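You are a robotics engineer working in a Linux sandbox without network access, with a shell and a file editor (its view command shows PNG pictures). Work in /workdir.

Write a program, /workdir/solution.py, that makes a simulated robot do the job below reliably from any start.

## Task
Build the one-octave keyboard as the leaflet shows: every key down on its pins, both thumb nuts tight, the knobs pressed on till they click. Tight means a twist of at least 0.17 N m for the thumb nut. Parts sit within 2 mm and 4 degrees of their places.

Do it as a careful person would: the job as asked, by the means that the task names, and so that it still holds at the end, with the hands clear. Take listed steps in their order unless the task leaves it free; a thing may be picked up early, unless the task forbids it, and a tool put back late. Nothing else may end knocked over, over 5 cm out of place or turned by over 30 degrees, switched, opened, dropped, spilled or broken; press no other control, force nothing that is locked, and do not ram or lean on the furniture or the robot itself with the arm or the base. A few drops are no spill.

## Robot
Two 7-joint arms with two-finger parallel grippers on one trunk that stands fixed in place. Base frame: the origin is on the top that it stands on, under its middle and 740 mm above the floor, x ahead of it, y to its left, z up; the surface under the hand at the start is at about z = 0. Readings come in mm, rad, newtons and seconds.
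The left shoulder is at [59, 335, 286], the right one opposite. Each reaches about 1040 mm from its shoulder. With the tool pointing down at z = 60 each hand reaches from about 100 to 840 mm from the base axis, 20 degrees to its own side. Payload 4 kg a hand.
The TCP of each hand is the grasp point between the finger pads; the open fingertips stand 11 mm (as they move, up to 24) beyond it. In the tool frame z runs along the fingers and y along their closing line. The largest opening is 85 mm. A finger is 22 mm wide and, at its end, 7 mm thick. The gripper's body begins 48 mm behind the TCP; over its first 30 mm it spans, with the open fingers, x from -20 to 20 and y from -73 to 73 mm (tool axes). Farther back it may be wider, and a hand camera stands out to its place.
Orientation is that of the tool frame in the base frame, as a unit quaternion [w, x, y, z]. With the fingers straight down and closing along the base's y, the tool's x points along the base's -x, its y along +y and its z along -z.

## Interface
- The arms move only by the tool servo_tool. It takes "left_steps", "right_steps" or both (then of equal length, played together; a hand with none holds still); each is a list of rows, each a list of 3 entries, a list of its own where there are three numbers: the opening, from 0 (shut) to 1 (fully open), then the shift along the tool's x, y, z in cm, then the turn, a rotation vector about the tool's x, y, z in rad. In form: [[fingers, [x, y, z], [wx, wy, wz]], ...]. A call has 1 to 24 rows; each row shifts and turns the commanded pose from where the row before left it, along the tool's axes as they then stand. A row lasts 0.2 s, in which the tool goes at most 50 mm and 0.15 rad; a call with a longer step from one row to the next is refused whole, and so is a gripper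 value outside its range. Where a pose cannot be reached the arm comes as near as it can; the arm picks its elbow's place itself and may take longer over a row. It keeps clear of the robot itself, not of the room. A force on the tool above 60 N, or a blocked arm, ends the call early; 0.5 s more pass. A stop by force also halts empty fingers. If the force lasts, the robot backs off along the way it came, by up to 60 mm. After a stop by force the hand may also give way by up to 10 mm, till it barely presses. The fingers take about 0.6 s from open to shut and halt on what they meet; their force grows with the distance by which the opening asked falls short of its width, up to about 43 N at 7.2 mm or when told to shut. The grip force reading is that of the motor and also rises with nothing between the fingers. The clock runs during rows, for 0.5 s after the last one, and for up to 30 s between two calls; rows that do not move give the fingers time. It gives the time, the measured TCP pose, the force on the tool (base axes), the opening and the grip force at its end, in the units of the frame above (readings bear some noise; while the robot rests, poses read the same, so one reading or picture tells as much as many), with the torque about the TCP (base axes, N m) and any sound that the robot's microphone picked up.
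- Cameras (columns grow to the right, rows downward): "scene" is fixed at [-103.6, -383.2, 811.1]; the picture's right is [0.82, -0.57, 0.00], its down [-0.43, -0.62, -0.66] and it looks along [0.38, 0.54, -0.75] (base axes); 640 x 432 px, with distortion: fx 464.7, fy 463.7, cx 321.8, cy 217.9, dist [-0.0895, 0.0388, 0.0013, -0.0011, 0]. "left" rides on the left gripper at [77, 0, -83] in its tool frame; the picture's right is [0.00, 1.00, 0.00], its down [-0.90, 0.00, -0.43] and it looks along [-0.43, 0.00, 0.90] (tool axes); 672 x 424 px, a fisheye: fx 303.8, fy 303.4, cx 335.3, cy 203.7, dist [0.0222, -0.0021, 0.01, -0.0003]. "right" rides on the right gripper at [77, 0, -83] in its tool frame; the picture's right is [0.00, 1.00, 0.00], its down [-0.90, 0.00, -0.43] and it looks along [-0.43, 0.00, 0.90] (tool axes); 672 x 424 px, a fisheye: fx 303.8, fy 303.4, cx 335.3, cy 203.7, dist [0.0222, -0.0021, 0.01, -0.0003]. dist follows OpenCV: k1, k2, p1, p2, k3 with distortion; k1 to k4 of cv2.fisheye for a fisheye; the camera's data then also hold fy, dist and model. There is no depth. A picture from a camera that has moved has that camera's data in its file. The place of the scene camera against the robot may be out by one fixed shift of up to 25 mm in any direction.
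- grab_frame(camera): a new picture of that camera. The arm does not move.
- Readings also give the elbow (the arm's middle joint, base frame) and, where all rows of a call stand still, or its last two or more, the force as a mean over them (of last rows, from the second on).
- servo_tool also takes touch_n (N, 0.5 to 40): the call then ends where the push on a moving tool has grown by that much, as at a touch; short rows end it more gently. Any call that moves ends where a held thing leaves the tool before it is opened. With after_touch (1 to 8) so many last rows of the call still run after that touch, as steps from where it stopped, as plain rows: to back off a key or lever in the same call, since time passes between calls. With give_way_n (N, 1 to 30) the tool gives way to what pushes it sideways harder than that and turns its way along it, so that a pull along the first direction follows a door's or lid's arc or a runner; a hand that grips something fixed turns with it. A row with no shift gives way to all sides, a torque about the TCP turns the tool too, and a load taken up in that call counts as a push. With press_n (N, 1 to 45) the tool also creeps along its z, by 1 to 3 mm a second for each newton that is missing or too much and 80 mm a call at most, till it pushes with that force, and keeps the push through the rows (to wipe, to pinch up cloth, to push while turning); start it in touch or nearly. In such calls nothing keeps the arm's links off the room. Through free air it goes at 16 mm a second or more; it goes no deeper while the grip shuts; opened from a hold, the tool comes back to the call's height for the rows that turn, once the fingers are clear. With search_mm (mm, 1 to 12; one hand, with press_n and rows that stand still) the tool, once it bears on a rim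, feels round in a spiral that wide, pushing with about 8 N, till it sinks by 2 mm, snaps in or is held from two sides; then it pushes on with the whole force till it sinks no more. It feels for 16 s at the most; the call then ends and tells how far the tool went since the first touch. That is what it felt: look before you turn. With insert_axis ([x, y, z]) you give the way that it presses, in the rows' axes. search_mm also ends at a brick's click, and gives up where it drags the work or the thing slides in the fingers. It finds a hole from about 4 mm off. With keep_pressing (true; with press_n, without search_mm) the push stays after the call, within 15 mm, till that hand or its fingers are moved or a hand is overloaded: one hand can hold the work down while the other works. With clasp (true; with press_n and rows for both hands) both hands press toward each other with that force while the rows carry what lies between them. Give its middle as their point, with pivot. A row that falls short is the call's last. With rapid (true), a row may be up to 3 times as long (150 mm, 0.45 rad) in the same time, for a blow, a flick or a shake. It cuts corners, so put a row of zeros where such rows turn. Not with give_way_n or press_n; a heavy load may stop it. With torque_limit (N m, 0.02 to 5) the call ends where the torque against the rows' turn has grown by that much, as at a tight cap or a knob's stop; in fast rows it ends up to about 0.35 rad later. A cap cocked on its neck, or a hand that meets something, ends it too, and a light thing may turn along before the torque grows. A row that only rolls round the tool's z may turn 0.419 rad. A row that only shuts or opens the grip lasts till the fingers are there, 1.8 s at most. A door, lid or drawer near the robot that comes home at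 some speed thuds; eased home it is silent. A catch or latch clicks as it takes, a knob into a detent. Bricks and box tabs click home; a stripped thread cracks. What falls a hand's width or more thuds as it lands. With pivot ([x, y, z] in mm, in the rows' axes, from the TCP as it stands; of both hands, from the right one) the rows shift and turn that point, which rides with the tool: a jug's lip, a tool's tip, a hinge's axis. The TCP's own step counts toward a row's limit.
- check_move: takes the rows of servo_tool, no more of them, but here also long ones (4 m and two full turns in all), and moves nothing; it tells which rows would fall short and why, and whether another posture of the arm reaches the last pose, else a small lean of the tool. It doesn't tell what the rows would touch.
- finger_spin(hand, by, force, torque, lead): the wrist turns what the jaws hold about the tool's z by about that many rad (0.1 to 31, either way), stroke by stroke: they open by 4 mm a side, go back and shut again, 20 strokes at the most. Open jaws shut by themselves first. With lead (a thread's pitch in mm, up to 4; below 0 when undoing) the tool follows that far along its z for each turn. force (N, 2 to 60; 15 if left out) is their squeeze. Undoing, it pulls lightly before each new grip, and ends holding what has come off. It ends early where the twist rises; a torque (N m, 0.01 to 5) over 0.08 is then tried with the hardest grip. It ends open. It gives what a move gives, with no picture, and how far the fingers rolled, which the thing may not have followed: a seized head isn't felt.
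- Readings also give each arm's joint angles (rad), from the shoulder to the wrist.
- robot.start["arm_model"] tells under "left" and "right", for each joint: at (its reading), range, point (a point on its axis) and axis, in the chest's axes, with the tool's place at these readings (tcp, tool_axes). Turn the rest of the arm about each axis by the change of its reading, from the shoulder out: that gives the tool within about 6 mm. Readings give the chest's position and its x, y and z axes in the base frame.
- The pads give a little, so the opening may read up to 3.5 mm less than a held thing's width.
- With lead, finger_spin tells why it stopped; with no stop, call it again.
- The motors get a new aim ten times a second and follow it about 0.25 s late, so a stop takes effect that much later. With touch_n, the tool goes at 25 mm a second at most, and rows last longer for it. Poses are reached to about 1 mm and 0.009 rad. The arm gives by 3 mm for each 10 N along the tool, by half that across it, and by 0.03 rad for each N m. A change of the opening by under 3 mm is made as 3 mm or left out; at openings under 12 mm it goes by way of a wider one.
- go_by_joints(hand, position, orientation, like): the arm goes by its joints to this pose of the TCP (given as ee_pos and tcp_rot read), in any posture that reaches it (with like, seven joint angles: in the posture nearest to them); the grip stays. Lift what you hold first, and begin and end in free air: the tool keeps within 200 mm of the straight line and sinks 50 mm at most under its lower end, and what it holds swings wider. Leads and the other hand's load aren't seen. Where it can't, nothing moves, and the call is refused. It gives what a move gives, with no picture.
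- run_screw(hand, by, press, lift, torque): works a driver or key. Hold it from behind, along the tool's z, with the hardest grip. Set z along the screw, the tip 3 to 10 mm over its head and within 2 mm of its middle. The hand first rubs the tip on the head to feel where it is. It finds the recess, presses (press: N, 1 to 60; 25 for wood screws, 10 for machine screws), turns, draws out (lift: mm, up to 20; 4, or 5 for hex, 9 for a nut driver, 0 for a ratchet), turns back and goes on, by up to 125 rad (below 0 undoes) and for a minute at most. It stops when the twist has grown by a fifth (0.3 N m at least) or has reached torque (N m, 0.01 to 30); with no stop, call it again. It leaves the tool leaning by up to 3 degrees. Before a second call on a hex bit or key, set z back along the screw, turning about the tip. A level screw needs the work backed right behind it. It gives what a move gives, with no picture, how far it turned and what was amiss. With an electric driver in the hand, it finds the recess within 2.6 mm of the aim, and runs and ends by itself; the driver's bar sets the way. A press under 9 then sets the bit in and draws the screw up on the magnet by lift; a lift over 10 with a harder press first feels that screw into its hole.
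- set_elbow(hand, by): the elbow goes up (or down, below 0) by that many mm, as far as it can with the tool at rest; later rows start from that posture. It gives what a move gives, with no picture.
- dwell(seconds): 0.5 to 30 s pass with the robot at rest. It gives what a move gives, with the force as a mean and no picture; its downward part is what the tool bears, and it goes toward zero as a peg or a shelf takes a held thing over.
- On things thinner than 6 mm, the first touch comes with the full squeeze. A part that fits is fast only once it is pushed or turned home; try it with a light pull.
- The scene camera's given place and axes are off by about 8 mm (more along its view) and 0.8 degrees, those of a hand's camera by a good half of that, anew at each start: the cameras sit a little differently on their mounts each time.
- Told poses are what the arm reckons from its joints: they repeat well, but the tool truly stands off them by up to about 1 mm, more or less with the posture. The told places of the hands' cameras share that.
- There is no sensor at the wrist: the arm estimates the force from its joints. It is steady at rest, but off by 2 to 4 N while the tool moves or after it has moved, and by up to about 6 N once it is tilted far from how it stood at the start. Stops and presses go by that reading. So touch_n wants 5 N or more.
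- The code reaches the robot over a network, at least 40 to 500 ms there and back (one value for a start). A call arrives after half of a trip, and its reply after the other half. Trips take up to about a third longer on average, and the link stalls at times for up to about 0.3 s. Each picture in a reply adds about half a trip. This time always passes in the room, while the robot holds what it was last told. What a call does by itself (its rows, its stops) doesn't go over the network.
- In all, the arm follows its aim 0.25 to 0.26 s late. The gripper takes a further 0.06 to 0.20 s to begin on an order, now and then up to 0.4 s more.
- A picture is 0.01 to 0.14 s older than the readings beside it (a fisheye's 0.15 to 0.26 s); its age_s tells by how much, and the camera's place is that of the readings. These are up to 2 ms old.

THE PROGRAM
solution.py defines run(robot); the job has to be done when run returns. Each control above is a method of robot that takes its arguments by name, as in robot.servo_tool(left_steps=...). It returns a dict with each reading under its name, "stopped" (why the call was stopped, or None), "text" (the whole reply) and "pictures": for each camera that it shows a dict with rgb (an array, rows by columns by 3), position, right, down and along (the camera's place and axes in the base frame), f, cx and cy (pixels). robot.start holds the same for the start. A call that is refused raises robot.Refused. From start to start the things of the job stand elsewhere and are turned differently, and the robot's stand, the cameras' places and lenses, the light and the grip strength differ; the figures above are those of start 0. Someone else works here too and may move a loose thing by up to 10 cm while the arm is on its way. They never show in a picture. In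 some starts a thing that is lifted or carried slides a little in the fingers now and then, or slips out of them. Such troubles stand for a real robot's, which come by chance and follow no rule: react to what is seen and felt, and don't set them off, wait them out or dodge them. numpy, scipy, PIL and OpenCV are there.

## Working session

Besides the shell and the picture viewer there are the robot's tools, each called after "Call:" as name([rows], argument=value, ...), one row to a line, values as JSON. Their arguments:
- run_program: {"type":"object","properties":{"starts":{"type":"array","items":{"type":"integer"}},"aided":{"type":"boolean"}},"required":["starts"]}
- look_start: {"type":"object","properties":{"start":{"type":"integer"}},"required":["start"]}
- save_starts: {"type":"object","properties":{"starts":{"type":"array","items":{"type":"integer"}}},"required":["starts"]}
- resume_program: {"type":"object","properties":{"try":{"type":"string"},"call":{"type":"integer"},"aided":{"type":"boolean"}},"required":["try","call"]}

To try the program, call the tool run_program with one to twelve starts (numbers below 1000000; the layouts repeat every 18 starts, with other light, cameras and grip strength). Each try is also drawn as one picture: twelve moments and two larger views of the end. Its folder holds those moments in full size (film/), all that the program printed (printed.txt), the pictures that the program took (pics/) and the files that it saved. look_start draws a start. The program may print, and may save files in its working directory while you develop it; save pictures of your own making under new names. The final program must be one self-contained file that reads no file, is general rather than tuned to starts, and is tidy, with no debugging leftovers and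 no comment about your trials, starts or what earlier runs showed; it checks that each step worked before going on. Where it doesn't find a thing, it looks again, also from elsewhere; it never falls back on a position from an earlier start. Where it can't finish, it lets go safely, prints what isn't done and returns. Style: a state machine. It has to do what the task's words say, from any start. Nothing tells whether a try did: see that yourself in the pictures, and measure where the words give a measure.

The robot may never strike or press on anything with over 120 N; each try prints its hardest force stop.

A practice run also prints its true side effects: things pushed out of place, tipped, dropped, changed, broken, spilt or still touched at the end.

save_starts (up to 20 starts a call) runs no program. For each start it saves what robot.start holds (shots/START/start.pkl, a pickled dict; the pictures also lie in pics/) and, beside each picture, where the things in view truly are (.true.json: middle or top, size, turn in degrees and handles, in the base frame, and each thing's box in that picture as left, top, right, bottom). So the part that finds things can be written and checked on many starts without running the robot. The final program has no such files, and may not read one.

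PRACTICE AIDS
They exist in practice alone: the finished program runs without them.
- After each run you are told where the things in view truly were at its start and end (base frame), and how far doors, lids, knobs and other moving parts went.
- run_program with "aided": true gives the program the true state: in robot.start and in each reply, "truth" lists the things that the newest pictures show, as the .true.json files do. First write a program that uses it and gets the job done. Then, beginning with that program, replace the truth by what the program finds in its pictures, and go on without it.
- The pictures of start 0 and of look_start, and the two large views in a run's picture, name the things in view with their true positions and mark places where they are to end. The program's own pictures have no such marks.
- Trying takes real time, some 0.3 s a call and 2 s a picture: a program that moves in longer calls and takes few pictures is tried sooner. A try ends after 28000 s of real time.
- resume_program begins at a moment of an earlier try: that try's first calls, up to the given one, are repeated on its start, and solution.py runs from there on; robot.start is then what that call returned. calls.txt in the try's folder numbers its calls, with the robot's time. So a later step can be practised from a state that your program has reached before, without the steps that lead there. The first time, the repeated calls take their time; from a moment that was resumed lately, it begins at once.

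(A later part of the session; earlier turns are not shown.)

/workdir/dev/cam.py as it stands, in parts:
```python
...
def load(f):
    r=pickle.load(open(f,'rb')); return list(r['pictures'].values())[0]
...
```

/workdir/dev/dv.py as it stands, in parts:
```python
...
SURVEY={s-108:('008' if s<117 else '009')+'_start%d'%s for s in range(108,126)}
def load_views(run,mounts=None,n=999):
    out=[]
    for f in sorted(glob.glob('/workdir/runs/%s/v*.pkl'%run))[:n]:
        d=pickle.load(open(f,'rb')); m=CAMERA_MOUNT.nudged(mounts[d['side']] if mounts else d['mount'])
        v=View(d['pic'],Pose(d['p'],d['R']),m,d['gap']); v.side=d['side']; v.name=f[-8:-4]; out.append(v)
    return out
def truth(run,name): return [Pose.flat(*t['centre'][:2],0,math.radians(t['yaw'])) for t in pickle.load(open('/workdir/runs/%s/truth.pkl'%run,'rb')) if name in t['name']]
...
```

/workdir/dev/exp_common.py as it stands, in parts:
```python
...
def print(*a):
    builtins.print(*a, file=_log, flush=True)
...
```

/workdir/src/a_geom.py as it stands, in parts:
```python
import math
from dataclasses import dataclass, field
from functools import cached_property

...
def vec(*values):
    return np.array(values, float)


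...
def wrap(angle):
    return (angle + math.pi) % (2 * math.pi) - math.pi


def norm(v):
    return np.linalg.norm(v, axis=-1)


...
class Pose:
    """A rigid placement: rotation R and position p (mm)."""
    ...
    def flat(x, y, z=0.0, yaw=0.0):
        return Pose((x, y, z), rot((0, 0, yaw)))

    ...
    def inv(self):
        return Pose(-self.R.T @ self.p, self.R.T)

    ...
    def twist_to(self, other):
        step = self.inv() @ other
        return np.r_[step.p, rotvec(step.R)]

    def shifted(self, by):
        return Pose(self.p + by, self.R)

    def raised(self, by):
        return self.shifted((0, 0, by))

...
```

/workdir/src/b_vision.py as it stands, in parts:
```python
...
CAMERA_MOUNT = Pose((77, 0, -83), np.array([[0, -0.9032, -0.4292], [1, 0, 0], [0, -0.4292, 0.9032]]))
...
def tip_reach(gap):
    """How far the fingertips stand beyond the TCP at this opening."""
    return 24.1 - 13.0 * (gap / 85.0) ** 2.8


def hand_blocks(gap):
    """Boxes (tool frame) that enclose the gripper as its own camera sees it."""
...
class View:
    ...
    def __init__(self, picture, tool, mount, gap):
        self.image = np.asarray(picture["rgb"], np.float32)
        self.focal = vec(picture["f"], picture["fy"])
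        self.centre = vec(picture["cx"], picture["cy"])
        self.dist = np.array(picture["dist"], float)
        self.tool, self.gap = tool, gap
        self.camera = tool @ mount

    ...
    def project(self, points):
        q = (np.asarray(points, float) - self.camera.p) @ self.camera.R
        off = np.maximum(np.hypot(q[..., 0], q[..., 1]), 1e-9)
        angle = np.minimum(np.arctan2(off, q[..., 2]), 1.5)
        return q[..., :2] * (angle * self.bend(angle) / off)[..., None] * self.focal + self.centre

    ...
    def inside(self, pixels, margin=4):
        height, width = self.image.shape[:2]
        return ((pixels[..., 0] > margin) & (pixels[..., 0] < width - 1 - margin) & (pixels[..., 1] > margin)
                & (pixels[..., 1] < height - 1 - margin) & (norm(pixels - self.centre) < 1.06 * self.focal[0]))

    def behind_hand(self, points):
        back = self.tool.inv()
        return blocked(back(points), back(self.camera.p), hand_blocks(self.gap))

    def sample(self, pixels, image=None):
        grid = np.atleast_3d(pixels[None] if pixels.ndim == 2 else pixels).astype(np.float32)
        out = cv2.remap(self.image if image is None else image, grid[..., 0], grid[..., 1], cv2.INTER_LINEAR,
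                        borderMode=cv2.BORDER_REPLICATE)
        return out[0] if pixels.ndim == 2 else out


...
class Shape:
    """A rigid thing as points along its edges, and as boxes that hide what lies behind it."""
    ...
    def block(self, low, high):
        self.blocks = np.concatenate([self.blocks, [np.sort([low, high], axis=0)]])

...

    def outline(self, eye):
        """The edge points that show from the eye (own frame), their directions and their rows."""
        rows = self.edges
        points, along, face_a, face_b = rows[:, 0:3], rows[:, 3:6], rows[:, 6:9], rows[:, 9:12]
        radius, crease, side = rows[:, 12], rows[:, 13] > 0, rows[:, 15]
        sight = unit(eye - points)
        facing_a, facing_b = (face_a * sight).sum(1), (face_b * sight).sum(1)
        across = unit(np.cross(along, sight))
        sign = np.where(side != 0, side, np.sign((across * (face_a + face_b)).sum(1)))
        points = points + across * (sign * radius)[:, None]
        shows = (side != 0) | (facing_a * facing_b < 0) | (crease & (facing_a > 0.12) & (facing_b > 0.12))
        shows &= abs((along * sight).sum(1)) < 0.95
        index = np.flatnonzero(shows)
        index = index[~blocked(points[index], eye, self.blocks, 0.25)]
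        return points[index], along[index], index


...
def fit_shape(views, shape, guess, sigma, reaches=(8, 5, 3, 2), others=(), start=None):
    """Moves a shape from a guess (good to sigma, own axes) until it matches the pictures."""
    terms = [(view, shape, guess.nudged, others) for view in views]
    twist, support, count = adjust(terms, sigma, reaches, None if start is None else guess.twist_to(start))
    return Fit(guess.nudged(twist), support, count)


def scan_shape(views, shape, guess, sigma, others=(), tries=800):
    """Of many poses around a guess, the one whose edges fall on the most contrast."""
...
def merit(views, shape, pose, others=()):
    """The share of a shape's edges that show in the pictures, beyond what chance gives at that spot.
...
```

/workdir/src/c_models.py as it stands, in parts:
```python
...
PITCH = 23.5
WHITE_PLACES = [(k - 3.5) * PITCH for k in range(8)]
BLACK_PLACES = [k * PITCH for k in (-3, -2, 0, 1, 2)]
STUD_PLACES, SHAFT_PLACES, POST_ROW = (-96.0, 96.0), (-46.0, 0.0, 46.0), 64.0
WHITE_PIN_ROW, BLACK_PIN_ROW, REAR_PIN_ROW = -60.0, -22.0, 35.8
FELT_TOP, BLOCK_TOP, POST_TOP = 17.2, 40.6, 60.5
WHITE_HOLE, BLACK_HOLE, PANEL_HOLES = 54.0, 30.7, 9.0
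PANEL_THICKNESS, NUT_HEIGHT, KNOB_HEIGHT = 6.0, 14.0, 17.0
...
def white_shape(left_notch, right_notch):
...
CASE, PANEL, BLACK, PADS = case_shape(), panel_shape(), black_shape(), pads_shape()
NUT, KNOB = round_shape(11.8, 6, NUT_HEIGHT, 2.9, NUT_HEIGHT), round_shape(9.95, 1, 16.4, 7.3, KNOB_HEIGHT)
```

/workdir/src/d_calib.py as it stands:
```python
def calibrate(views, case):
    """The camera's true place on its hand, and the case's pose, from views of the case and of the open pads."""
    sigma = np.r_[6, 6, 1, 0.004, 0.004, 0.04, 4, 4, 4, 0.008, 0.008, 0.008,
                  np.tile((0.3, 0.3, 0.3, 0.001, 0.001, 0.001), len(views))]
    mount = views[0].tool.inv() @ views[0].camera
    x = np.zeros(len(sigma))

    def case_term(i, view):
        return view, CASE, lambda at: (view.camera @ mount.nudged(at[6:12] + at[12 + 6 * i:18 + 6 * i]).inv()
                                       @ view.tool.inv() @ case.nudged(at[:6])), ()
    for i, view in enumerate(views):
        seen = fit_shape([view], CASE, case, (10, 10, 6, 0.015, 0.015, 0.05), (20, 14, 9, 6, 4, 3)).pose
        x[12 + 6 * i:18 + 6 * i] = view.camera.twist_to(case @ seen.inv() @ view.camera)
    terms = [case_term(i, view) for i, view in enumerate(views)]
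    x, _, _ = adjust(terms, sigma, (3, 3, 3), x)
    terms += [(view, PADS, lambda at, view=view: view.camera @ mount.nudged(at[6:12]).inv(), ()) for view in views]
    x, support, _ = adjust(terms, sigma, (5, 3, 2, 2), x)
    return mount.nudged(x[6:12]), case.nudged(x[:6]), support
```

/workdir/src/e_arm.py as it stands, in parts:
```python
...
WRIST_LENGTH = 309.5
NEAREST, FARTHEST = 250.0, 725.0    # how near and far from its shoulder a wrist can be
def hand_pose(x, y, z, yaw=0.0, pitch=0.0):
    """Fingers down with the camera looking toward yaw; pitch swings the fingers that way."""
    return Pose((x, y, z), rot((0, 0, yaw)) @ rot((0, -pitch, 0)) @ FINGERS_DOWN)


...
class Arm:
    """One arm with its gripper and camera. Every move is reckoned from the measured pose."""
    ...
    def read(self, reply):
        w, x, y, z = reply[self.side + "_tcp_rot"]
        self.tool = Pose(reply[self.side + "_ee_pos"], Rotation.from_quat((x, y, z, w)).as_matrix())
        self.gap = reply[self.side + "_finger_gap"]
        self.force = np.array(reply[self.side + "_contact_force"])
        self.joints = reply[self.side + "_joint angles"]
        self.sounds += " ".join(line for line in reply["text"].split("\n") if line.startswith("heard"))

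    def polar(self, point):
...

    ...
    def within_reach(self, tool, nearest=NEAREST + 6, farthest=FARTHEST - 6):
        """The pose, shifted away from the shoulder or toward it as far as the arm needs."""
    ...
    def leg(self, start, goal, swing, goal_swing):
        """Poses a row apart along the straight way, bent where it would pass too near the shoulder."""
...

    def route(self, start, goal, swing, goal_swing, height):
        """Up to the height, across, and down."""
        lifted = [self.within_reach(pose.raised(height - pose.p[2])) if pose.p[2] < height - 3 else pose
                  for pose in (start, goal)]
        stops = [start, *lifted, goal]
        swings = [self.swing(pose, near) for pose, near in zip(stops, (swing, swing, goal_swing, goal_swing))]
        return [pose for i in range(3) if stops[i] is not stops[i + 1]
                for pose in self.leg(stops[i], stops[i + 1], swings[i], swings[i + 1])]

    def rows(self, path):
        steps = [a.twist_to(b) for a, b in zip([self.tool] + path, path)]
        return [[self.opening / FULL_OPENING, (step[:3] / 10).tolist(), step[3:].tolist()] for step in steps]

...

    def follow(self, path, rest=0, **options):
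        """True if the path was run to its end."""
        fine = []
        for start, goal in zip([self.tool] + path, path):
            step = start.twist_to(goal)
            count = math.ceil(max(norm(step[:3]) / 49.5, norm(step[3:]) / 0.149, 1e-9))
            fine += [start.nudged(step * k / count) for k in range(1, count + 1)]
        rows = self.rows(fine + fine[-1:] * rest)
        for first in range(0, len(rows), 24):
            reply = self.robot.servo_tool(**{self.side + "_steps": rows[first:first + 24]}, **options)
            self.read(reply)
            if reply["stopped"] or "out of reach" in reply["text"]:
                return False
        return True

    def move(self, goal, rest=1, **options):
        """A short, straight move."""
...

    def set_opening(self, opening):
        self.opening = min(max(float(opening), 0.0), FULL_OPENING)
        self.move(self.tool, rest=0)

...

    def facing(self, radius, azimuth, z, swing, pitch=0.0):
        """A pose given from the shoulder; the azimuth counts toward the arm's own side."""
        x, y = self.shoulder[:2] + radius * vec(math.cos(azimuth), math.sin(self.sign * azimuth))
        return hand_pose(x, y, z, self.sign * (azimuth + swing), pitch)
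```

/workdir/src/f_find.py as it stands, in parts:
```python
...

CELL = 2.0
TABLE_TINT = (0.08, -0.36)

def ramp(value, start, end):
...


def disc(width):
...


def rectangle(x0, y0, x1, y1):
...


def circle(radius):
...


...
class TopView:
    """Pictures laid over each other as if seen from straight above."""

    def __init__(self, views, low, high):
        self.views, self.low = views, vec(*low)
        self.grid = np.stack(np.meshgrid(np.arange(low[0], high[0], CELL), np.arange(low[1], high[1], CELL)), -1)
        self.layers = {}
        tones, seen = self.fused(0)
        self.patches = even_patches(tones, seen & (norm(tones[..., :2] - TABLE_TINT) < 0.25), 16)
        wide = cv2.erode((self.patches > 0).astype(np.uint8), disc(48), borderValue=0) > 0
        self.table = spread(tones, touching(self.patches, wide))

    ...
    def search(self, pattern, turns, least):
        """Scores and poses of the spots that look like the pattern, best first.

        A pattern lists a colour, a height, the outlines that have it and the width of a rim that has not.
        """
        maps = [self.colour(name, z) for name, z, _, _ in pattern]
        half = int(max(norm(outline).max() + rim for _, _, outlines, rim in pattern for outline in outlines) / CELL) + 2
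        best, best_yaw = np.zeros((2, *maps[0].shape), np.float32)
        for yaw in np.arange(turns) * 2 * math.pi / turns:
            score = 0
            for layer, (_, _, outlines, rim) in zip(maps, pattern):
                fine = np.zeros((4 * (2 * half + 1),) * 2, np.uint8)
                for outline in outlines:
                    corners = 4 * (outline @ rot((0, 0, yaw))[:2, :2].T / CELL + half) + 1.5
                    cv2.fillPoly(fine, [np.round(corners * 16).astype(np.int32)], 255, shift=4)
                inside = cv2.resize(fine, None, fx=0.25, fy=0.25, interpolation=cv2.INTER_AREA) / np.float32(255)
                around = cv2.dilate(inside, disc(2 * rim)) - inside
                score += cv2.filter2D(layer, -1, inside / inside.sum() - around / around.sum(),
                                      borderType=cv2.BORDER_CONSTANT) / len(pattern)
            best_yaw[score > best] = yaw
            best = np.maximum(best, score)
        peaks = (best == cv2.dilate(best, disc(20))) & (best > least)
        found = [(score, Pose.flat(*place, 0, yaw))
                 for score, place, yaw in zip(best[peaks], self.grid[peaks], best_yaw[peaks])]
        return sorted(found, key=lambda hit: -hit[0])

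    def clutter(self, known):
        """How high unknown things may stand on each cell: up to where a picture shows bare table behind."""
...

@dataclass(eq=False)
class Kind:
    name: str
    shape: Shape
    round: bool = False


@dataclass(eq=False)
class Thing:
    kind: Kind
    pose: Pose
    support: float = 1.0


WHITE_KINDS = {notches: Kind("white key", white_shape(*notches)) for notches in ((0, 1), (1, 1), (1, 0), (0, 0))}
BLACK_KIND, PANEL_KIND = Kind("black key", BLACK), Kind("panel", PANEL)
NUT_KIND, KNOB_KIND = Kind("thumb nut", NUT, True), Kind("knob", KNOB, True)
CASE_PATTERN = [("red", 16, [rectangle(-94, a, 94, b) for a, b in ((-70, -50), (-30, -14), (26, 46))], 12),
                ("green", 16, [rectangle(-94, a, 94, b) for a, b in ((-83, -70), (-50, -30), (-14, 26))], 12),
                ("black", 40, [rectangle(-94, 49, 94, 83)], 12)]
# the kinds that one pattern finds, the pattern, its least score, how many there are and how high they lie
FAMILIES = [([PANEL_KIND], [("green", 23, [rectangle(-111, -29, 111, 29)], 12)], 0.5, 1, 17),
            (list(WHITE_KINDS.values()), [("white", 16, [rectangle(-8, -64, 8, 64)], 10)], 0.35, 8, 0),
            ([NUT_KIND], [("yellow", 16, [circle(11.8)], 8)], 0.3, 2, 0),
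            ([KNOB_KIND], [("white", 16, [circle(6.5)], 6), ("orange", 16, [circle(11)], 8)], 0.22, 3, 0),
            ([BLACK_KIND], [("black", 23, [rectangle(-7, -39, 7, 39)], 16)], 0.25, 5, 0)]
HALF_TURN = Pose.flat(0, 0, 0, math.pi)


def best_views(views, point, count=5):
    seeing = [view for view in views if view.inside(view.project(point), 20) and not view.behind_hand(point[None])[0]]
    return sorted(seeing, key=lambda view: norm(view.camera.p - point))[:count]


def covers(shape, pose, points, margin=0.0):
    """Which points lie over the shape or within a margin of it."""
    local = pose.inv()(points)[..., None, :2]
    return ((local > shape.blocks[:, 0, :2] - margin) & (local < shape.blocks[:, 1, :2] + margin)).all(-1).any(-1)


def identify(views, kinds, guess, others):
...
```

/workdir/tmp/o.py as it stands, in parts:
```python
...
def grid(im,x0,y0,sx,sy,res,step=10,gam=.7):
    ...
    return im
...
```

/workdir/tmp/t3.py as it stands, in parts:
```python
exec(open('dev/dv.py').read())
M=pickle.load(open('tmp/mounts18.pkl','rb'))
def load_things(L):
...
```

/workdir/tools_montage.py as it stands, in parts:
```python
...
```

```bash
cd /workdir
python - <<'E'
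s=open('src/b_vision.py').read()
s=s.replace('''        self.image = np.asarray(picture["rgb"], np.float32)
''','''        self.picture, self.image = picture, np.asarray(picture["rgb"], np.float32)
''')
s=s.replace('''    def outline(self, eye):''','''    def joined(self, other, shift):
        shape = Shape()
        shape.edges = np.vstack([self.edges, other.edges + np.r_[shift, np.zeros(13)]])
        shape.blocks = np.concatenate([self.blocks, other.blocks + shift])
        return shape

    def outline(self, eye):''')
open('src/b_vision.py','w').write(s)

s=open('src/d_calib.py').read()
s=s.replace('''        seen = fit_shape([view], CASE, case, (10, 10, 6, 0.015, 0.015, 0.05), (20, 14, 9, 6, 4, 3)).pose
''','''        fits = [fit_shape([view], CASE, case, (10, 10, 6, 0.015, 0.015, 0.05), (16, 12, 9, 6, 4, 3),
                          start=case.shifted((dx, dy, 0))) for dx in (-9, 0, 9) for dy in (-9, 0, 9)]
        seen = max(fits, key=lambda fit: fit.support).pose
''')
open('src/d_calib.py','w').write(s)

s=open('src/f_find.py').read()
i=s.index('@dataclass(eq=False)\nclass Kind')
s=s[:i]+'''@dataclass(eq=False)
class Thing:
    """A loose part and where it lies."""
    kind: Kind
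    pose: Pose
    merit: float = 1.0


HALF_TURN = Pose.flat(0, 0, 0, math.pi)
LEAST_MERIT = 0.25
# the kinds that one pattern finds, the pattern, its least score and the height that they lie at
FAMILIES = [([PANEL_KIND], [("green", 23, [rectangle(-111, -29, 111, 29)], 12)], 0.5, 17),
            (WHITE_KINDS, [("white", 16, [rectangle(-8, -64, 8, 64)], 10)], 0.35, 0),
            ([NUT_KIND], [("yellow", 16, [circle(11.8)], 8)], 0.45, 0),
            ([KNOB_KIND], [("white", 16, [circle(6.5)], 6), ("orange", 16, [circle(11)], 8)], 0.22, 0),
            ([BLACK_KIND], [("black", 23, [rectangle(-7, -39, 7, 39)], 16)], 0.25, 0)]


def case_pattern(placed):
    """The case from above, with the steps that are done."""
    keys = [step.seat.p[0] for step in placed if step.kind in WHITE_KINDS]
    bare = max(keys) + PITCH / 2 if keys else -94
    covered = any(step.kind is PANEL_KIND for step in placed)
    pattern = [("green", 47, [rectangle(-111, 26, 111, 84)], 12) if covered else
               ("black", 40, [rectangle(-94, 49, 94, 83)], 12)]
    if keys:
        pattern.append(("white", 33, [rectangle(-94, -82, bare, -37)], 12))
    if bare < 60:
        for colour, stripes in (("red", ((-70, -50), (-30, -14), (26, 46))), ("green", ((-83, -70), (-50, -30), (-14, 26)))):
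            pattern.append((colour, 16, [rectangle(bare, front, 94, rear) for front, rear in stripes], 12))
    return pattern


def best_views(views, point, count=5):
    seeing = [view for view in views if view.inside(view.project(point), 20) and not view.behind_hand(point[None])[0]]
    return sorted(seeing, key=lambda view: norm(view.camera.p - point))[:count]


def covers(shape, pose, points, margin=0.0):
    """Which points lie over the shape or within a margin of it."""
    local = pose.inv()(points)[..., None, :2]
    return ((local > shape.blocks[:, 0, :2] - margin) & (local < shape.blocks[:, 1, :2] + margin)).all(-1).any(-1)


def identify(views, kinds, guess, others):
    """Which of the kinds lies near the guess, and which way round."""
    doubt = vec(4, 4, 0, 0, 0, 0 if kinds[0].round else 5 / kinds[0].shape.blocks.max())
    options = []
    for kind in kinds:
        for start in (guess,) if kind.round else (guess, guess @ HALF_TURN):
            start = scan_shape(views, kind.shape, start, doubt, others, 800 // len(kinds))
            fit = fit_shape(views, kind.shape, start, (2, 2, 0.7, 0.002, 0.002, 0.04), (4, 3, 2), others)
            options.append(Thing(kind, fit.pose, merit(views, kind.shape, fit.pose, others)))
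    return max(options, key=lambda thing: thing.merit)


def find_things(top, wanted, fixed):
    """The loose parts of the wanted kinds; fixed lists the shapes and poses of what else is known."""
    things = []
    for kinds, pattern, least, z in FAMILIES:
        count = sum(kind in kinds for kind in wanted)
        known, found = fixed + [(thing.kind.shape, thing.pose) for thing in things], []
        hits = top.search(pattern, 1 if kinds[0].round else 90, least) if count else []
        hits = [hit.raised(z) for hit in hits if not any(covers(shape, pose, hit.p, 5) for shape, pose in known)]
        for guess in hits[:2 * count + 8]:
            views = best_views(top.views, guess.p)
            if len(views) > 1 and sum(thing.merit > 0.45 for thing in found) < count:
                found.append(identify(views, kinds, guess, known))
                found.sort(key=lambda thing: -thing.merit)
                found = [thing for i, thing in enumerate(found) if thing.merit > LEAST_MERIT
                         and not any(covers(other.kind.shape, other.pose, thing.pose.p, 5) for other in found[:i])]
        things += found[:count]
    return things
'''
s=s.replace('''        """Scores and poses of the spots that look like the pattern, best first.''','''        """Poses of the spots that look like the pattern, best first.''')
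s=s.replace('''        found = [(score, Pose.flat(*place, 0, yaw))
                 for score, place, yaw in zip(best[peaks], self.grid[peaks], best_yaw[peaks])]
        return sorted(found, key=lambda hit: -hit[0])
''','''        order = np.argsort(-best[peaks])
        return [Pose.flat(*place, 0, yaw) for place, yaw in zip(self.grid[peaks][order], best_yaw[peaks][order])]
''')
s=s.replace('''    def __init__(self, views, low, high):
        self.views, self.low = views, vec(*low)
        self.grid = np.stack(np.meshgrid(np.arange(low[0], high[0], CELL), np.arange(low[1], high[1], CELL)), -1)
''','''    def __init__(self, views):
        self.views = views
        self.grid = np.stack(np.meshgrid(*map(np.arange, MAP_LOW, MAP_HIGH, (CELL, CELL))), -1)
''').replace("self.low","MAP_LOW").replace("CELL = 2.0\n","CELL, MAP_LOW, MAP_HIGH = 2.0, vec(-60, -840), vec(780, 840)\n")
open('src/f_find.py','w').write(s)

s=open('src/c_models.py').read()
s+='''

@dataclass(eq=False)
class Kind:
    """A sort of part and how it is handled."""
    name: str
    shape: Shape
    holds: list         # where it may be gripped, best first: x, y, height of the fingertips, width
    across: int         # the axis that the fingers close along
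    top: tuple          # where it is pressed down
    entry: float        # how high over its seat it meets its pins or posts
    caught: float       # how high over its seat they all guide it
    round: bool = False


def white_kind(left_notch, right_notch):
    middle, width = 2.8 * (left_notch - right_notch), 22.4 - 5.6 * (left_notch + right_notch)
    holds = [(middle, 15, 9, width), (middle, -3, 9, width), (0, -38, 9, 22.4), (middle, 30, 9, width)]
    return Kind("white key", white_shape(left_notch, right_notch), holds, 0, (middle, 8, 16), 22, 10)


WHITE_KINDS = C_KEY, D_KEY, E_KEY, TOP_KEY = [white_kind(*notches) for notches in ((0, 1), (1, 1), (1, 0), (0, 0))]
BLACK_KIND = Kind("black key", BLACK, [(0, y, 20, 10.5) for y in (-6, -20, 6)], 0, (0, 0, 28), 22, 10)
PANEL_KIND = Kind("panel", PANEL, [(x, 0, 1, 58) for x in (-23.5, 0, 23.5)], 1, (-23, 6, PANEL_THICKNESS), 20, 15)
NUT_KIND = Kind("thumb nut", NUT, [(0, 0, 4, 24)], 0, (0, 0, NUT_HEIGHT), 14, 14, round=True)
KNOB_KIND = Kind("knob", KNOB, [(0, 0, 4, 19.6)], 0, (0, 0, KNOB_HEIGHT), 13, 8, round=True)


@dataclass(eq=False)
class Step:
    """A part of the leaflet and its seat in the case."""
    name: str
    kind: Kind
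    seat: Pose


STEPS = ([Step("white key " + note, kind, Pose((x, REAR_PIN_ROW - WHITE_HOLE, FELT_TOP)))
          for note, kind, x in zip("C D E F G A B C'".split(), (C_KEY, D_KEY, E_KEY, C_KEY, D_KEY, D_KEY, E_KEY, TOP_KEY),
                                   WHITE_PLACES)]
         + [Step(f"black key {note}#", BLACK_KIND, Pose((x, REAR_PIN_ROW - BLACK_HOLE, FELT_TOP)))
            for note, x in zip("CDFGA", BLACK_PLACES)]
         + [Step("panel", PANEL_KIND, Pose((0, POST_ROW - PANEL_HOLES, BLOCK_TOP)))]
         + [Step(side + " thumb nut", NUT_KIND, Pose((x, POST_ROW, BLOCK_TOP + PANEL_THICKNESS)))
            for side, x in zip(("left", "right"), STUD_PLACES)]
         + [Step(label + " knob", KNOB_KIND, Pose((x, POST_ROW, 48.0)))
            for label, x in zip(("pitch", "tone", "level"), SHAFT_PLACES)])


def solid(*boxes):
    shape = Shape()
    for low, high in boxes:
        shape.block(low, high)
    return shape


PINS = solid(*[((-86, row - 4, 0), (86, row + 4, top))
               for row, top in ((WHITE_PIN_ROW, 29), (BLACK_PIN_ROW, 29), (REAR_PIN_ROW, 39))],
             *[((x - 4, POST_ROW - 4, 0), (x + 4, POST_ROW + 4, POST_TOP)) for x in STUD_PLACES + SHAFT_PLACES])
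TRUNK = solid(((-70, -70, 0), (58, 70, 15)), ((-70, -45, 0), (45, 45, 800)),
              ((15, 285, 0), (105, 375, 340)), ((15, -375, 0), (105, -285, 340)))
'''
open('src/c_models.py','w').write(s)

s=open('src/e_arm.py').read()
a=s.index('    def route(self'); b=s.index('    def rows(self')
s=s[:a]+'''    def path(self, stops, swing, goal_swing, turn_at):
        """Poses from stop to stop; the wrist winds to its new swing after the stop with that number."""
        swings = [self.swing(pose, swing if i <= turn_at else goal_swing) for i, pose in enumerate(stops)]
        return [pose for i in range(len(stops) - 1) if stops[i] is not stops[i + 1]
                for pose in self.leg(stops[i], stops[i + 1], swings[i], swings[i + 1])]

'''+s[b:]
s=s.replace('''    def follow(self, path, rest=0, **options):''','''    def follow(self, path, rest=0, stride=49.5, **options):''').replace("norm(step[:3]) / 49.5,","norm(step[:3]) / stride,")
s=s.replace('''    def set_opening(self''','''    def settle(self, goal, **options):
        """The same, made good if the arm ends beside its aim."""
        for _ in range(3):
            if not self.move(goal, **options):
                return False
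            miss = goal.twist_to(self.tool)
            if norm((self.tool.p - goal.p)[:2]) < 0.35 and abs(miss[2]) < 0.8 and norm(miss[3:]) < 0.005:
                break
        return True

    def set_opening(self''')
s=s.replace('''    def facing(self''','''    def straighten(self):
        """Brings the joints back to their usual posture; the hand ends where it was."""
        x, y, z, w = Rotation.from_matrix(self.tool.R).as_quat()
        like = [-self.sign * self.polar(self.tool.p)[1], 0.2, 0, 1.8, 0, 1.2, 2.9 - self.swing(self.tool)]
        self.read(self.robot.go_by_joints(hand=self.side, position=self.tool.p.tolist(), orientation=[w, x, y, z],
                                          like=like))

    def facing(self''')
open('src/e_arm.py','w').write(s)
E
cat > src/g_plan.py <<'E'


# ---------------------------------------------------------------- planning

PITCHES = (0, 0.25, -0.25, 0.5, -0.5, 0.75, -0.75)
LOOK_HEIGHT, HOVER_HEIGHT = 55.0, 5.0


def lattice(low, high, spacing):
    axes = [np.linspace(a, b, 1 + math.ceil((b - a) / spacing)) for a, b in zip(low, high)]
    return np.stack(np.meshgrid(*axes), -1).reshape(-1, 3)


@lru_cache
def hand_points(gap):
    """Points (tool frame) that fill the gripper, its camera and the wrist."""
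    spacings = (7, 9, 18, 24) * 2
    parts = [lattice(low + 1, high - 1, spacing) for (low, high), spacing in zip(hand_blocks(gap), spacings)]
    wrist = lattice((-45, -45, -WRIST_LENGTH), (45, 45, -130), 30)
    return np.vstack(parts + [lattice((40, -25, -125), (102, 25, -72), 25), wrist[norm(wrist[:, :2]) < 50]])


def pinch(x, y, low, yaw, pitch, gap):
    """The tool pose that has the fingertips around this spot and no lower than low."""
    tool = hand_pose(0, 0, 0, yaw, pitch)
    corner = tool((11 * np.sign(pitch), 0, tip_reach(gap)))
    spot = tool((8 * np.sign(pitch), 0, tip_reach(gap)))
    return tool.shifted((x - spot[0], y - spot[1], low - corner[2]))


def depth_in(shape, pose, points):
    """How deep each point lies in the shape; negative outside."""
    local = pose.inv()(points)[:, None]
    return np.minimum(local - shape.blocks[:, 0], shape.blocks[:, 1] - local).min(2).max(1)


class Room:
    """What stands on the table: a map of heights for unknown things, and the shapes of the known."""

    def __init__(self, heights=None):
        self.heights = np.zeros((1, 1), np.float32) if heights is None else heights
        self.widened = cv2.dilate(self.heights, disc(24))

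    def crowding(self, points, known):
        """Grows with every point that lies in something, and a little with every one that comes near."""
        column, row = np.clip((points[:, :2] - MAP_LOW) / CELL, 0, vec(*self.heights.shape[::-1]) - 1).astype(int).T
        cost = sum(weight * (ramp(heights[row, column] - points[:, 2], -2, 15) * (heights[row, column] > 0)).sum()
                   for heights, weight in ((self.heights, 0.15), (self.widened, 0.03)))
        for shape, pose in known:
            near = (points[:, 2] < pose.p[2] + shape.blocks.max(axis=(0, 1))[2] + 25)
            near &= norm(points[:, :2] - pose.p[:2]) < norm(abs(shape.blocks[..., :2]).max(axis=(0, 1))) + 10
            if near.any():
                depth = depth_in(shape, pose, points[near])
                cost += 0.5 * (depth > 0).sum() + 0.05 * ramp(depth, -4, 0).sum()
        return cost


def plan_route(arm, room, known, start, goal, swings, body, height):
    """The least crowded way up, across and down for a body of points in the tool's frame."""
    def attempt(level, leave, arrive):
        lifted = [arm.within_reach(pose.raised(level - pose.p[2])) if pose.p[2] < level - 3 else pose
                  for pose in (start, goal)]
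        aside = [pose if shift is None else arm.within_reach(pose.shifted(shift))
                 for pose, shift in zip(lifted, (leave, arrive))]
        across = arm.path([lifted[0], *aside, lifted[1]], *swings, 1)
        crowding = room.crowding(np.vstack([pose(body) for pose in across]) - (0, 0, 12), known)
        path = (arm.path([start, lifted[0]], swings[0], swings[0], 0) + across
                + arm.path([lifted[1], goal], swings[1], swings[1], 0))
        return crowding + 0.03 * len(path) + 0.004 * (level - height), crowding, (level, leave, arrive), path
    shifts = [reach * vec(math.cos(a), math.sin(a), 0) for reach in (70, 150) for a in (2.2, math.pi, -2.2)]
    best = attempt(height, None, None)
    for which, choices in ((0, height + vec(20, 40, 70, 110)), (1, shifts), (2, shifts), (0, height + vec(0, 20, 40, 70))):
        if best[1] > 0.05:
            tries = [attempt(*best[2][:which], choice, *best[2][which + 1:]) for choice in choices]
            best = min([best] + tries, key=lambda option: option[0])
    return best[3]


def strain(arm, tool):
    """How near a pose comes to the arm's limits; infinite beyond them."""
    span, swing = arm.span(tool), arm.swing(tool)
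    if not (NEAREST < span < FARTHEST and -0.05 < swing < 5.85) or arm.polar(tool.p)[0] < 115:
        return math.inf
    return ramp(span, NEAREST + 25, NEAREST) + ramp(span, FARTHEST - 30, FARTHEST) + 1.5 * ramp(abs(swing - 2.9), 2.5, 2.95)


@dataclass(eq=False)
class Grasp:
    """One way to take a thing to its seat."""
    arm: Arm
    thing: Thing
    grip: Pose          # the tool in the thing's frame
    yaw: float
    pitch: float
    width: float
    opening: float
    seat: Pose = None
    release: float = 0.0    # how high over the seat the fingers have to let go
    cost: float = 0.0


def grasps(arm, thing, room, known):
    """The ways in which the arm can take the thing, each with its cost."""
    kind = thing.kind
    yaws = np.arange(12) * math.pi / 6 if kind.round else vec(0, math.pi) + (1 - kind.across) * math.pi / 2
    for (rank, (x, y, low, width)), yaw, pitch in product(enumerate(kind.holds), yaws, PITCHES):
        grip = pinch(x, y, low, yaw, pitch, width)
        tool = thing.pose @ grip
        cost = 0.3 * rank + 2 * abs(pitch) + strain(arm, tool)
        if cost < math.inf:
            crowding, opening = min((room.crowding(tool(hand_points(width + spare)), known) + toll, width + spare)
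                                    for spare, toll in ((14, 0), (8, 0.4)))
            yield Grasp(arm, thing, grip, yaw, pitch, width, opening, cost=cost + crowding)


def seatings(grasp, seat, built, case, room, known):
    """The grasp with each way to set its thing on the seat (case frame)."""
    arm, kind = grasp.arm, grasp.thing.kind
    for turn in np.arange(8) * math.pi / 4 if kind.round else (0,):
        turned = seat @ Pose.flat(0, 0, 0, turn)
        tool = case @ turned @ grasp.grip
        cost = strain(arm, tool) + 0.1 * abs(arm.swing(tool) - arm.swing(grasp.thing.pose @ grasp.grip))
        if cost < math.inf:
            points = tool(hand_points(grasp.width + 4))
            low = points[points[:, 2] < 75]
            clear = [lift for lift in np.arange(0, kind.caught - 1, 1.0)
                     if max(depth_in(shape, case, low + (0, 0, lift)).max() for shape in (built, PINS)) < 0.3]
            if clear:
                cost += 0.05 * clear[0] + room.crowding(points + (0, 0, clear[0]), known)
                yield replace(grasp, seat=turned, release=clear[0], cost=grasp.cost + cost)
E
sed -i 's/^from dataclasses import dataclass, field/from dataclasses import dataclass, replace/; s/^from functools import cached_property/from functools import cached_property, lru_cache\nfrom itertools import product/' src/a_geom.py
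cat > tmp/t4.py <<'E'
exec(open('dev/dv.py').read())
M=pickle.load(open('tmp/mounts18.pkl','rb'))
KINDS=WHITE_KINDS+[BLACK_KIND,PANEL_KIND,NUT_KIND,KNOB_KIND]
for L in map(int,sys.argv[1:]):
    t0=time.time(); vs=load_views(SURVEY[L]); tr=truth(SURVEY[L],'case')[0]
    sv=[v for v in vs if v.tool.p[2]>280]
    hits=TopView(sv).search(case_pattern([]),120,0.2); case=hits[0]
    msg='L%d case %d off %.0f %.2f'%(L,len(hits),norm(case.p-tr.p),wrap(case.yaw-tr.yaw)); out=[]; cases={}
    for side in('left','right'):
        cv=[v for v in vs if v.side==side and v.tool.p[2]<280]
        m,c,sup=calibrate(cv,case); msg+=' | %s %d %.2f %.1f'%(side[0],len(cv),sup,norm((c.p-tr.p)[:2])); M[L][side]=CAMERA_MOUNT.twist_to(m); cases[side]=c
    vs=load_views(SURVEY[L],M[L]); T=TopView(vs); t1=time.time()
    fixed=[(CASE,c)]
    th=find_things(T,[s.kind for s in STEPS],fixed)
    H=T.clutter(fixed+[(t.kind.shape,t.pose) for t in th])
    bad=0
    for t in th:
        q=truth(SURVEY[L],t.kind.name.split()[0 if 'key' in t.kind.name else -1])
        if not t.kind.round and not any(norm(a.p[:2]-t.pose.p[:2])<2.5 and abs(wrap(a.yaw-t.pose.yaw))<.04 for a in q): bad+=1
    print(msg,[sum(t.kind is k for t in th) for k in KINDS],'bad',bad,'min merit %.2f'%min(t.merit for t in th),'t %.0f %.0f'%(t1-t0,time.time()-t1),flush=True)
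    pickle.dump(dict(mounts=M[L],case=(c.p,c.R),H=H,things=[(KINDS.index(t.kind),t.pose.p,t.pose.R) for t in th]),open('tmp/world%d.pkl'%L,'wb'))
E
(python tmp/t4.py 0 1 2 3 4 5 6 7 8 > tmp/o1 2>&1 &  python tmp/t4.py 9 10 11 12 13 14 15 16 17 > tmp/o2 2>&1; wait); cat tmp/o1 tmp/o2
```

```text
L0 case 6 off 3 0.00 | l 3 0.86 0.8 | r 3 0.86 0.3 [2, 3, 2, 1, 5, 1, 2, 3] bad 0 min merit 0.39 t 21 42
L1 case 3 off 4 0.00 | l 3 0.88 0.2 | r 3 0.85 0.6 [2, 3, 2, 1, 5, 1, 2, 3] bad 0 min merit 0.41 t 20 29
L2 case 3 off 4 -0.02 | l 2 0.81 1.4 | r 3 0.81 0.3 [2, 3, 2, 1, 5, 1, 2, 3] bad 0 min merit 0.29 t 20 42
L3 case 2 off 7 0.02 | l 3 0.84 0.4 | r 3 0.85 0.9 [2, 3, 2, 1, 5, 1, 2, 3] bad 1 min merit 0.38 t 19 28
L4 case 5 off 4 0.00 | l 3 0.87 1.2 | r 3 0.86 0.3 [2, 3, 2, 1, 5, 1, 2, 3] bad 0 min merit 0.45 t 20 35
L5 case 5 off 4 -0.02 | l 3 0.85 0.7 | r 3 0.85 0.4 [2, 3, 2, 1, 5, 1, 2, 3] bad 0 min merit 0.46 t 19 28
L6 case 5 off 2 -0.02 | l 3 0.88 0.7 | r 3 0.87 1.3 [2, 3, 2, 1, 5, 1, 2, 3] bad 0 min merit 0.44 t 16 24
L7 case 5 off 5 -0.00 | l 3 0.86 0.9 | r 3 0.81 0.4 [2, 3, 2, 1, 5, 1, 2, 3] bad 0 min merit 0.27 t 18 24
L8 case 3 off 1 -0.00 | l 3 0.86 0.4 | r 3 0.80 0.8 [2, 3, 2, 1, 5, 1, 2, 3] bad 0 min merit 0.41 t 18 26
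L9 case 3 off 1 0.02 | l 3 0.85 0.1 | r 3 0.84 0.2 [2, 3, 2, 1, 5, 1, 2, 3] bad 0 min merit 0.46 t 20 28
L10 case 7 off 3 -0.00 | l 3 0.85 0.2 | r 3 0.82 0.6 [2, 3, 2, 1, 5, 1, 2, 3] bad 0 min merit 0.43 t 20 30
L11 case 3 off 2 0.02 | l 3 0.81 0.4 | r 3 0.83 0.7 [2, 3, 2, 1, 5, 1, 2, 3] bad 0 min merit 0.38 t 20 28
L12 case 4 off 6 0.00 | l 3 0.84 0.3 | r 3 0.87 0.2 [2, 3, 2, 1, 5, 1, 2, 3] bad 0 min merit 0.36 t 18 31
L13 case 3 off 1 0.00 | l 3 0.88 0.4 | r 3 0.85 0.3 [2, 3, 2, 1, 5, 1, 2, 3] bad 0 min merit 0.42 t 18 26
L14 case 3 off 8 -0.02 | l 3 0.88 0.2 | r 3 0.87 0.1 [2, 3, 2, 1, 5, 1, 2, 3] bad 0 min merit 0.34 t 19 24
L15 case 6 off 2 -0.02 | l 3 0.80 1.1 | r 3 0.85 0.5 [2, 3, 2, 1, 5, 1, 2, 3] bad 0 min merit 0.41 t 19 37
L16 case 3 off 5 0.02 | l 3 0.86 0.7 | r 3 0.83 0.6 [2, 3, 2, 1, 5, 1, 2, 3] bad 0 min merit 0.45 t 18 25
L17 case 3 off 1 -0.00 | l 3 0.84 0.4 | r 3 0.83 0.3 [2, 3, 2, 1, 5, 1, 2, 3] bad 0 min merit 0.38 t 18 26
```

```bash
cd /workdir; cat > dev/world.py <<'E'
exec(open('/workdir/dev/dv.py').read())
KINDS=WHITE_KINDS+[BLACK_KIND,PANEL_KIND,NUT_KIND,KNOB_KIND]
class FakeRobot:
    start=pickle.load(open('/workdir/shots/0/start.pkl','rb'))
def world(L):
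    d=pickle.load(open('/workdir/tmp/world%d.pkl'%L,'rb'))
    return Pose(*d['case']),[Thing(KINDS[k],Pose(p,R)) for k,p,R in d['things']],Room(d['H']),d['mounts']
E
cat > tmp/t5.py <<'E'
exec(open('dev/world.py').read())
case,th,room,m=world(3)
for t in th:
    q=truth(SURVEY[3],t.kind.name.split()[0 if 'key' in t.kind.name else -1])
    if not t.kind.round:
        a=min(q,key=lambda a:norm(a.p-t.pose.p))
        if norm(a.p[:2]-t.pose.p[:2])>2 or abs(wrap(a.yaw-t.pose.yaw))>.03: print(KINDS.index(t.kind),t.pose.p,t.pose.yaw,a.p,a.yaw)
E
python tmp/t5.py
cat > tmp/t6.py <<'E'
exec(open('dev/world.py').read())
arms=[Arm(FakeRobot,s) for s in('left','right')]
for L in map(int,sys.argv[1:]):
    case,th,room,m=world(L); built=CASE; t0=time.time(); out=[]
    for st in STEPS:
        opts=[]
        for t in [t for t in th if t.kind is st.kind]:
            known=[(o.kind.shape,o.pose) for o in th if o is not t]+[(TRUNK,Pose())]
            G=sorted([g for a in arms for g in grasps(a,t,room,known+[(built,case),(PINS,case)]) if not (g.pitch and t.kind is NUT_KIND)],key=lambda g:g.cost)
            for g in G:
                if opts and g.cost>min(o.cost for o in opts): break
                opts+=list(seatings(g,st.seat,built,case,room,known))
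        if opts:
            g=min(opts,key=lambda g:g.cost); th.remove(g.thing)
            out.append('%s%.1f'%(g.arm.side[0],g.cost)+('p%d'%(100*g.pitch) if g.pitch else '')+('^%d'%g.release if g.release else ''))
        else: out.append('XX')
        built=built.joined(st.kind.shape,st.seat.p)
    print(L,' '.join(out),'t%.0f'%(time.time()-t0),flush=True)
E
(python tmp/t6.py 0 1 2 3 4 5 6 7 8 > tmp/o1 2>&1 &  python tmp/t6.py 9 10 11 12 13 14 15 16 17 > tmp/o2 2>&1; wait); cat tmp/o1 tmp/o2
```

```text
0 [ 134.494 -218.896    1.398] -1.9252925013508997 [ 133. -221.    0.] -1.9198621771937625
0 r0.0 l0.3^2 l0.1^2 r6.4p50^7 r0.4^2 r0.4^2 l0.8p25^3 r0.4^7 r0.0 r0.3^3 l0.2 l0.4^3 l0.6^3 r1.3 r0.0 r0.2 r0.0 r0.0 l0.0 t12
1 r0.2 r0.1^2 l0.2^2 l0.9^7 l0.2^2 r0.4^2 l1.6p50^4 r0.4^7 l0.2 l0.4^3 l0.2 r0.8^3 l2.8p50^5 l25.4p75 l0.0 r0.3 r0.0 r0.0 r0.5p25 t8
2 r0.6p25 r1.2p25^3 r1.3p50^4 r2.6p-50^7 XX l1.4^2 r2.3p25^7 l0.6^7 r0.8p25 r1.2p25^4 r2.6p25 r7.9p-50^5 XX r25.9p50 XX XX r1.0p50 r1.1p50 XX t7
3 r0.1 r0.2^2 r0.1^2 l0.7^7 r0.3^2 r1.2^2 l0.7^3 r0.5^7 r0.0 r1.1p-25^4 l1.1 l1.3^3 l1.1^3 r23.2p50 r0.0 r12.9 r0.0 r0.0 r0.5p-25 t10
4 l0.1 r0.1^2 r0.1^2 l0.4^7 l0.2^2 r0.4^2 l0.1^2 r0.4^7 r0.0 l0.2^3 r0.3 l0.5^3 l0.5^3 l4.3p-75 r0.0 r0.0 r0.0 l0.0 l0.0 t10
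5 l0.0 r0.1^2 l0.1^2 l0.7^7 l0.1^2 l0.2^2 r0.5^2 r0.4^7 r0.0 r0.2^3 l0.1 l0.4^3 l0.5^3 r24.7 r0.0 l0.0 r0.0 l0.0 l0.0 t14
6 l0.4 r0.1^2 l0.1^2 l1.0^7 l0.1^2 r0.1^2 r0.2^2 r0.4^7 r0.0 l0.2^3 l0.1 l0.5^3 l0.9^3 r3.6p50 r0.0 r0.0 l0.0 r1.0p25 l3.5p-75 t8
7 r0.2 r0.1^2 l0.4^2 r1.8p50^7 r0.1^2 l0.2^2 l0.4^2 r0.5^7 r0.0 l0.2^3 l0.2 l0.4^3 l0.4^3 l24.0p75 l0.0 l0.0 l0.0 r0.0 r0.2 t8
8 r0.1 l0.1^2 r0.1^2 l0.5^7 r0.1^2 r0.2^2 l0.1^2 r0.4^7 r0.1 l0.4^3 l0.3 r0.4^3 r5.0p50^5 r24.0p50 l0.0 l0.0 l0.0 r0.0 l0.0 t9
9 l0.1 l0.2^2 l0.2^2 l1.4^7 r0.3^2 l5.9p25^7 l0.4^2 r0.6^7 r0.2 l0.4^3 l0.3 l0.4^3 r4.0^3 r0.5 r0.0 r0.0 r0.0 r0.0 r0.0 t10
10 l0.0 r0.1^2 r0.2^2 l0.6^7 r0.1^2 l0.2^2 l0.3^2 r0.4^7 l0.1 l0.4^3 l0.2 r0.8^3 r1.2^3 l23.6p-75 r0.0 r0.0 l0.0 l0.0 r0.4 t9
11 r0.1 l0.2^2 r0.2^2 r1.2^7 r0.2^2 r0.3^2 r0.2^2 r1.0^7 r0.0 r0.2^3 r0.1 l0.7^3 l1.6p-50^5 r25.8 r0.0 l0.0 r0.0 l0.0 l0.5p25 t12
12 l0.0 r0.1^2 l0.1^2 l0.4^7 r0.1^2 r0.5^3 r0.6^2 r0.4^7 r0.0 l0.2^3 l0.1 r0.3^3 l2.0p-50^5 r25.4 r0.0 l0.0 r0.0 l0.0 l1.0p25 t12
13 r0.2 l0.3^2 r0.2^2 r3.8^7 l0.4^2 r0.4^2 l0.4^2 r0.4^7 l0.2 l0.6^3 l0.8 l1.5^3 l2.2p-50^5 l20.4p75 l0.0 l0.0 r0.0 r0.0 r0.0 t13
14 l0.0 r0.1^2 l0.1^2 r1.1^7 r0.1^2 l0.4^2 l0.4^2 r0.4^7 l0.0 r0.2^3 l0.1 l0.2^3 r0.4^3 l0.0 r0.0 r0.0 l0.0 l0.0 r0.5 t7
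15 r0.5 l0.1^2 l0.1^2 r1.7^7 r0.1^2 l0.2^2 r0.2^2 r0.4^7 l0.0 l0.2^3 l0.2 l0.6^3 l1.5^3 l25.6p-50 r0.0 l0.0 r0.0 l0.0 r0.2 t9
16 l0.1 r0.1^2 l0.1^2 l1.9p25^7 l0.1^2 r0.1^2 l0.3^2 r0.4^7 l0.2 l0.4^3 r0.3 l0.9^3 r5.8p-25^4 l22.1p-75 r0.0 r1.2 l0.0 r0.0 r0.0 t10
17 l0.1 l0.2^2 r0.3^2 r1.5p25^7 r0.2^2 r0.3^2 r0.2^2 r0.5^7 r0.2 r0.4^3 l0.6 l1.1^3 l2.5p-25^4 r14.8p50 l0.0 r0.0 r0.0 r0.0 l1.5p50 t10
```

```bash
cd /workdir; cat > tmp/t7.py <<'E'
exec(open('dev/world.py').read())
for L in (1,5,11,15):
    case,th,room,m=world(L); vs=load_views(SURVEY[L],m)
    pan=[t for t in th if t.kind is PANEL_KIND][0].pose
    best=[]
    for x0 in np.arange(pan.p[0]+25,pan.p[0]+75,2.5):
      for lean_ in np.radians(np.arange(5,50,2.5)):
        s,y=np.meshgrid(np.arange(30,200,2.),pan.p[1]+np.arange(-110,110,2.))
        P=np.dstack([x0+s*math.sin(lean_),y,s*math.cos(lean_)])
        S=[v.sample(v.project(P),v.tones) for v in vs if v.tool.p[2]>280 and abs(v.tool.p[1]-pan.p[1])<260]
        A=np.array([s[...,2]-cv2.GaussianBlur(s[...,2],(0,0),4) for s in S]);W=np.array([cv2.erode(s[...,3],np.ones((15,15))) for s in S])
        best.append(((((A*W).sum(0)**2-(A*A*W*W).sum(0)).sum()/((A*A*W).sum(0)*W.sum(0)).sum()),x0,math.degrees(lean_)))
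    print(L,pan.p,pan.yaw,max(best))
E
python tmp/t7.py
```

```text
1 [487.341  82.53   16.876] -1.5812931983588552 (np.float32(0.5507286), np.float64(537.3410456777443), 29.999999999999996)
5 [487.355 -22.228  16.769] -1.5633091727845096 (np.float32(0.5405702), np.float64(529.8545890867094), 29.999999999999996)
11 [479.95  -19.977  17.206] -1.5723100809696833 (np.float32(0.42559415), np.float64(527.4503772901878), 29.999999999999996)
15 [480.549 -20.437  17.395] -1.5697646890008856 (np.float32(0.60435015), np.float64(528.0494829913229), 29.999999999999996)
```

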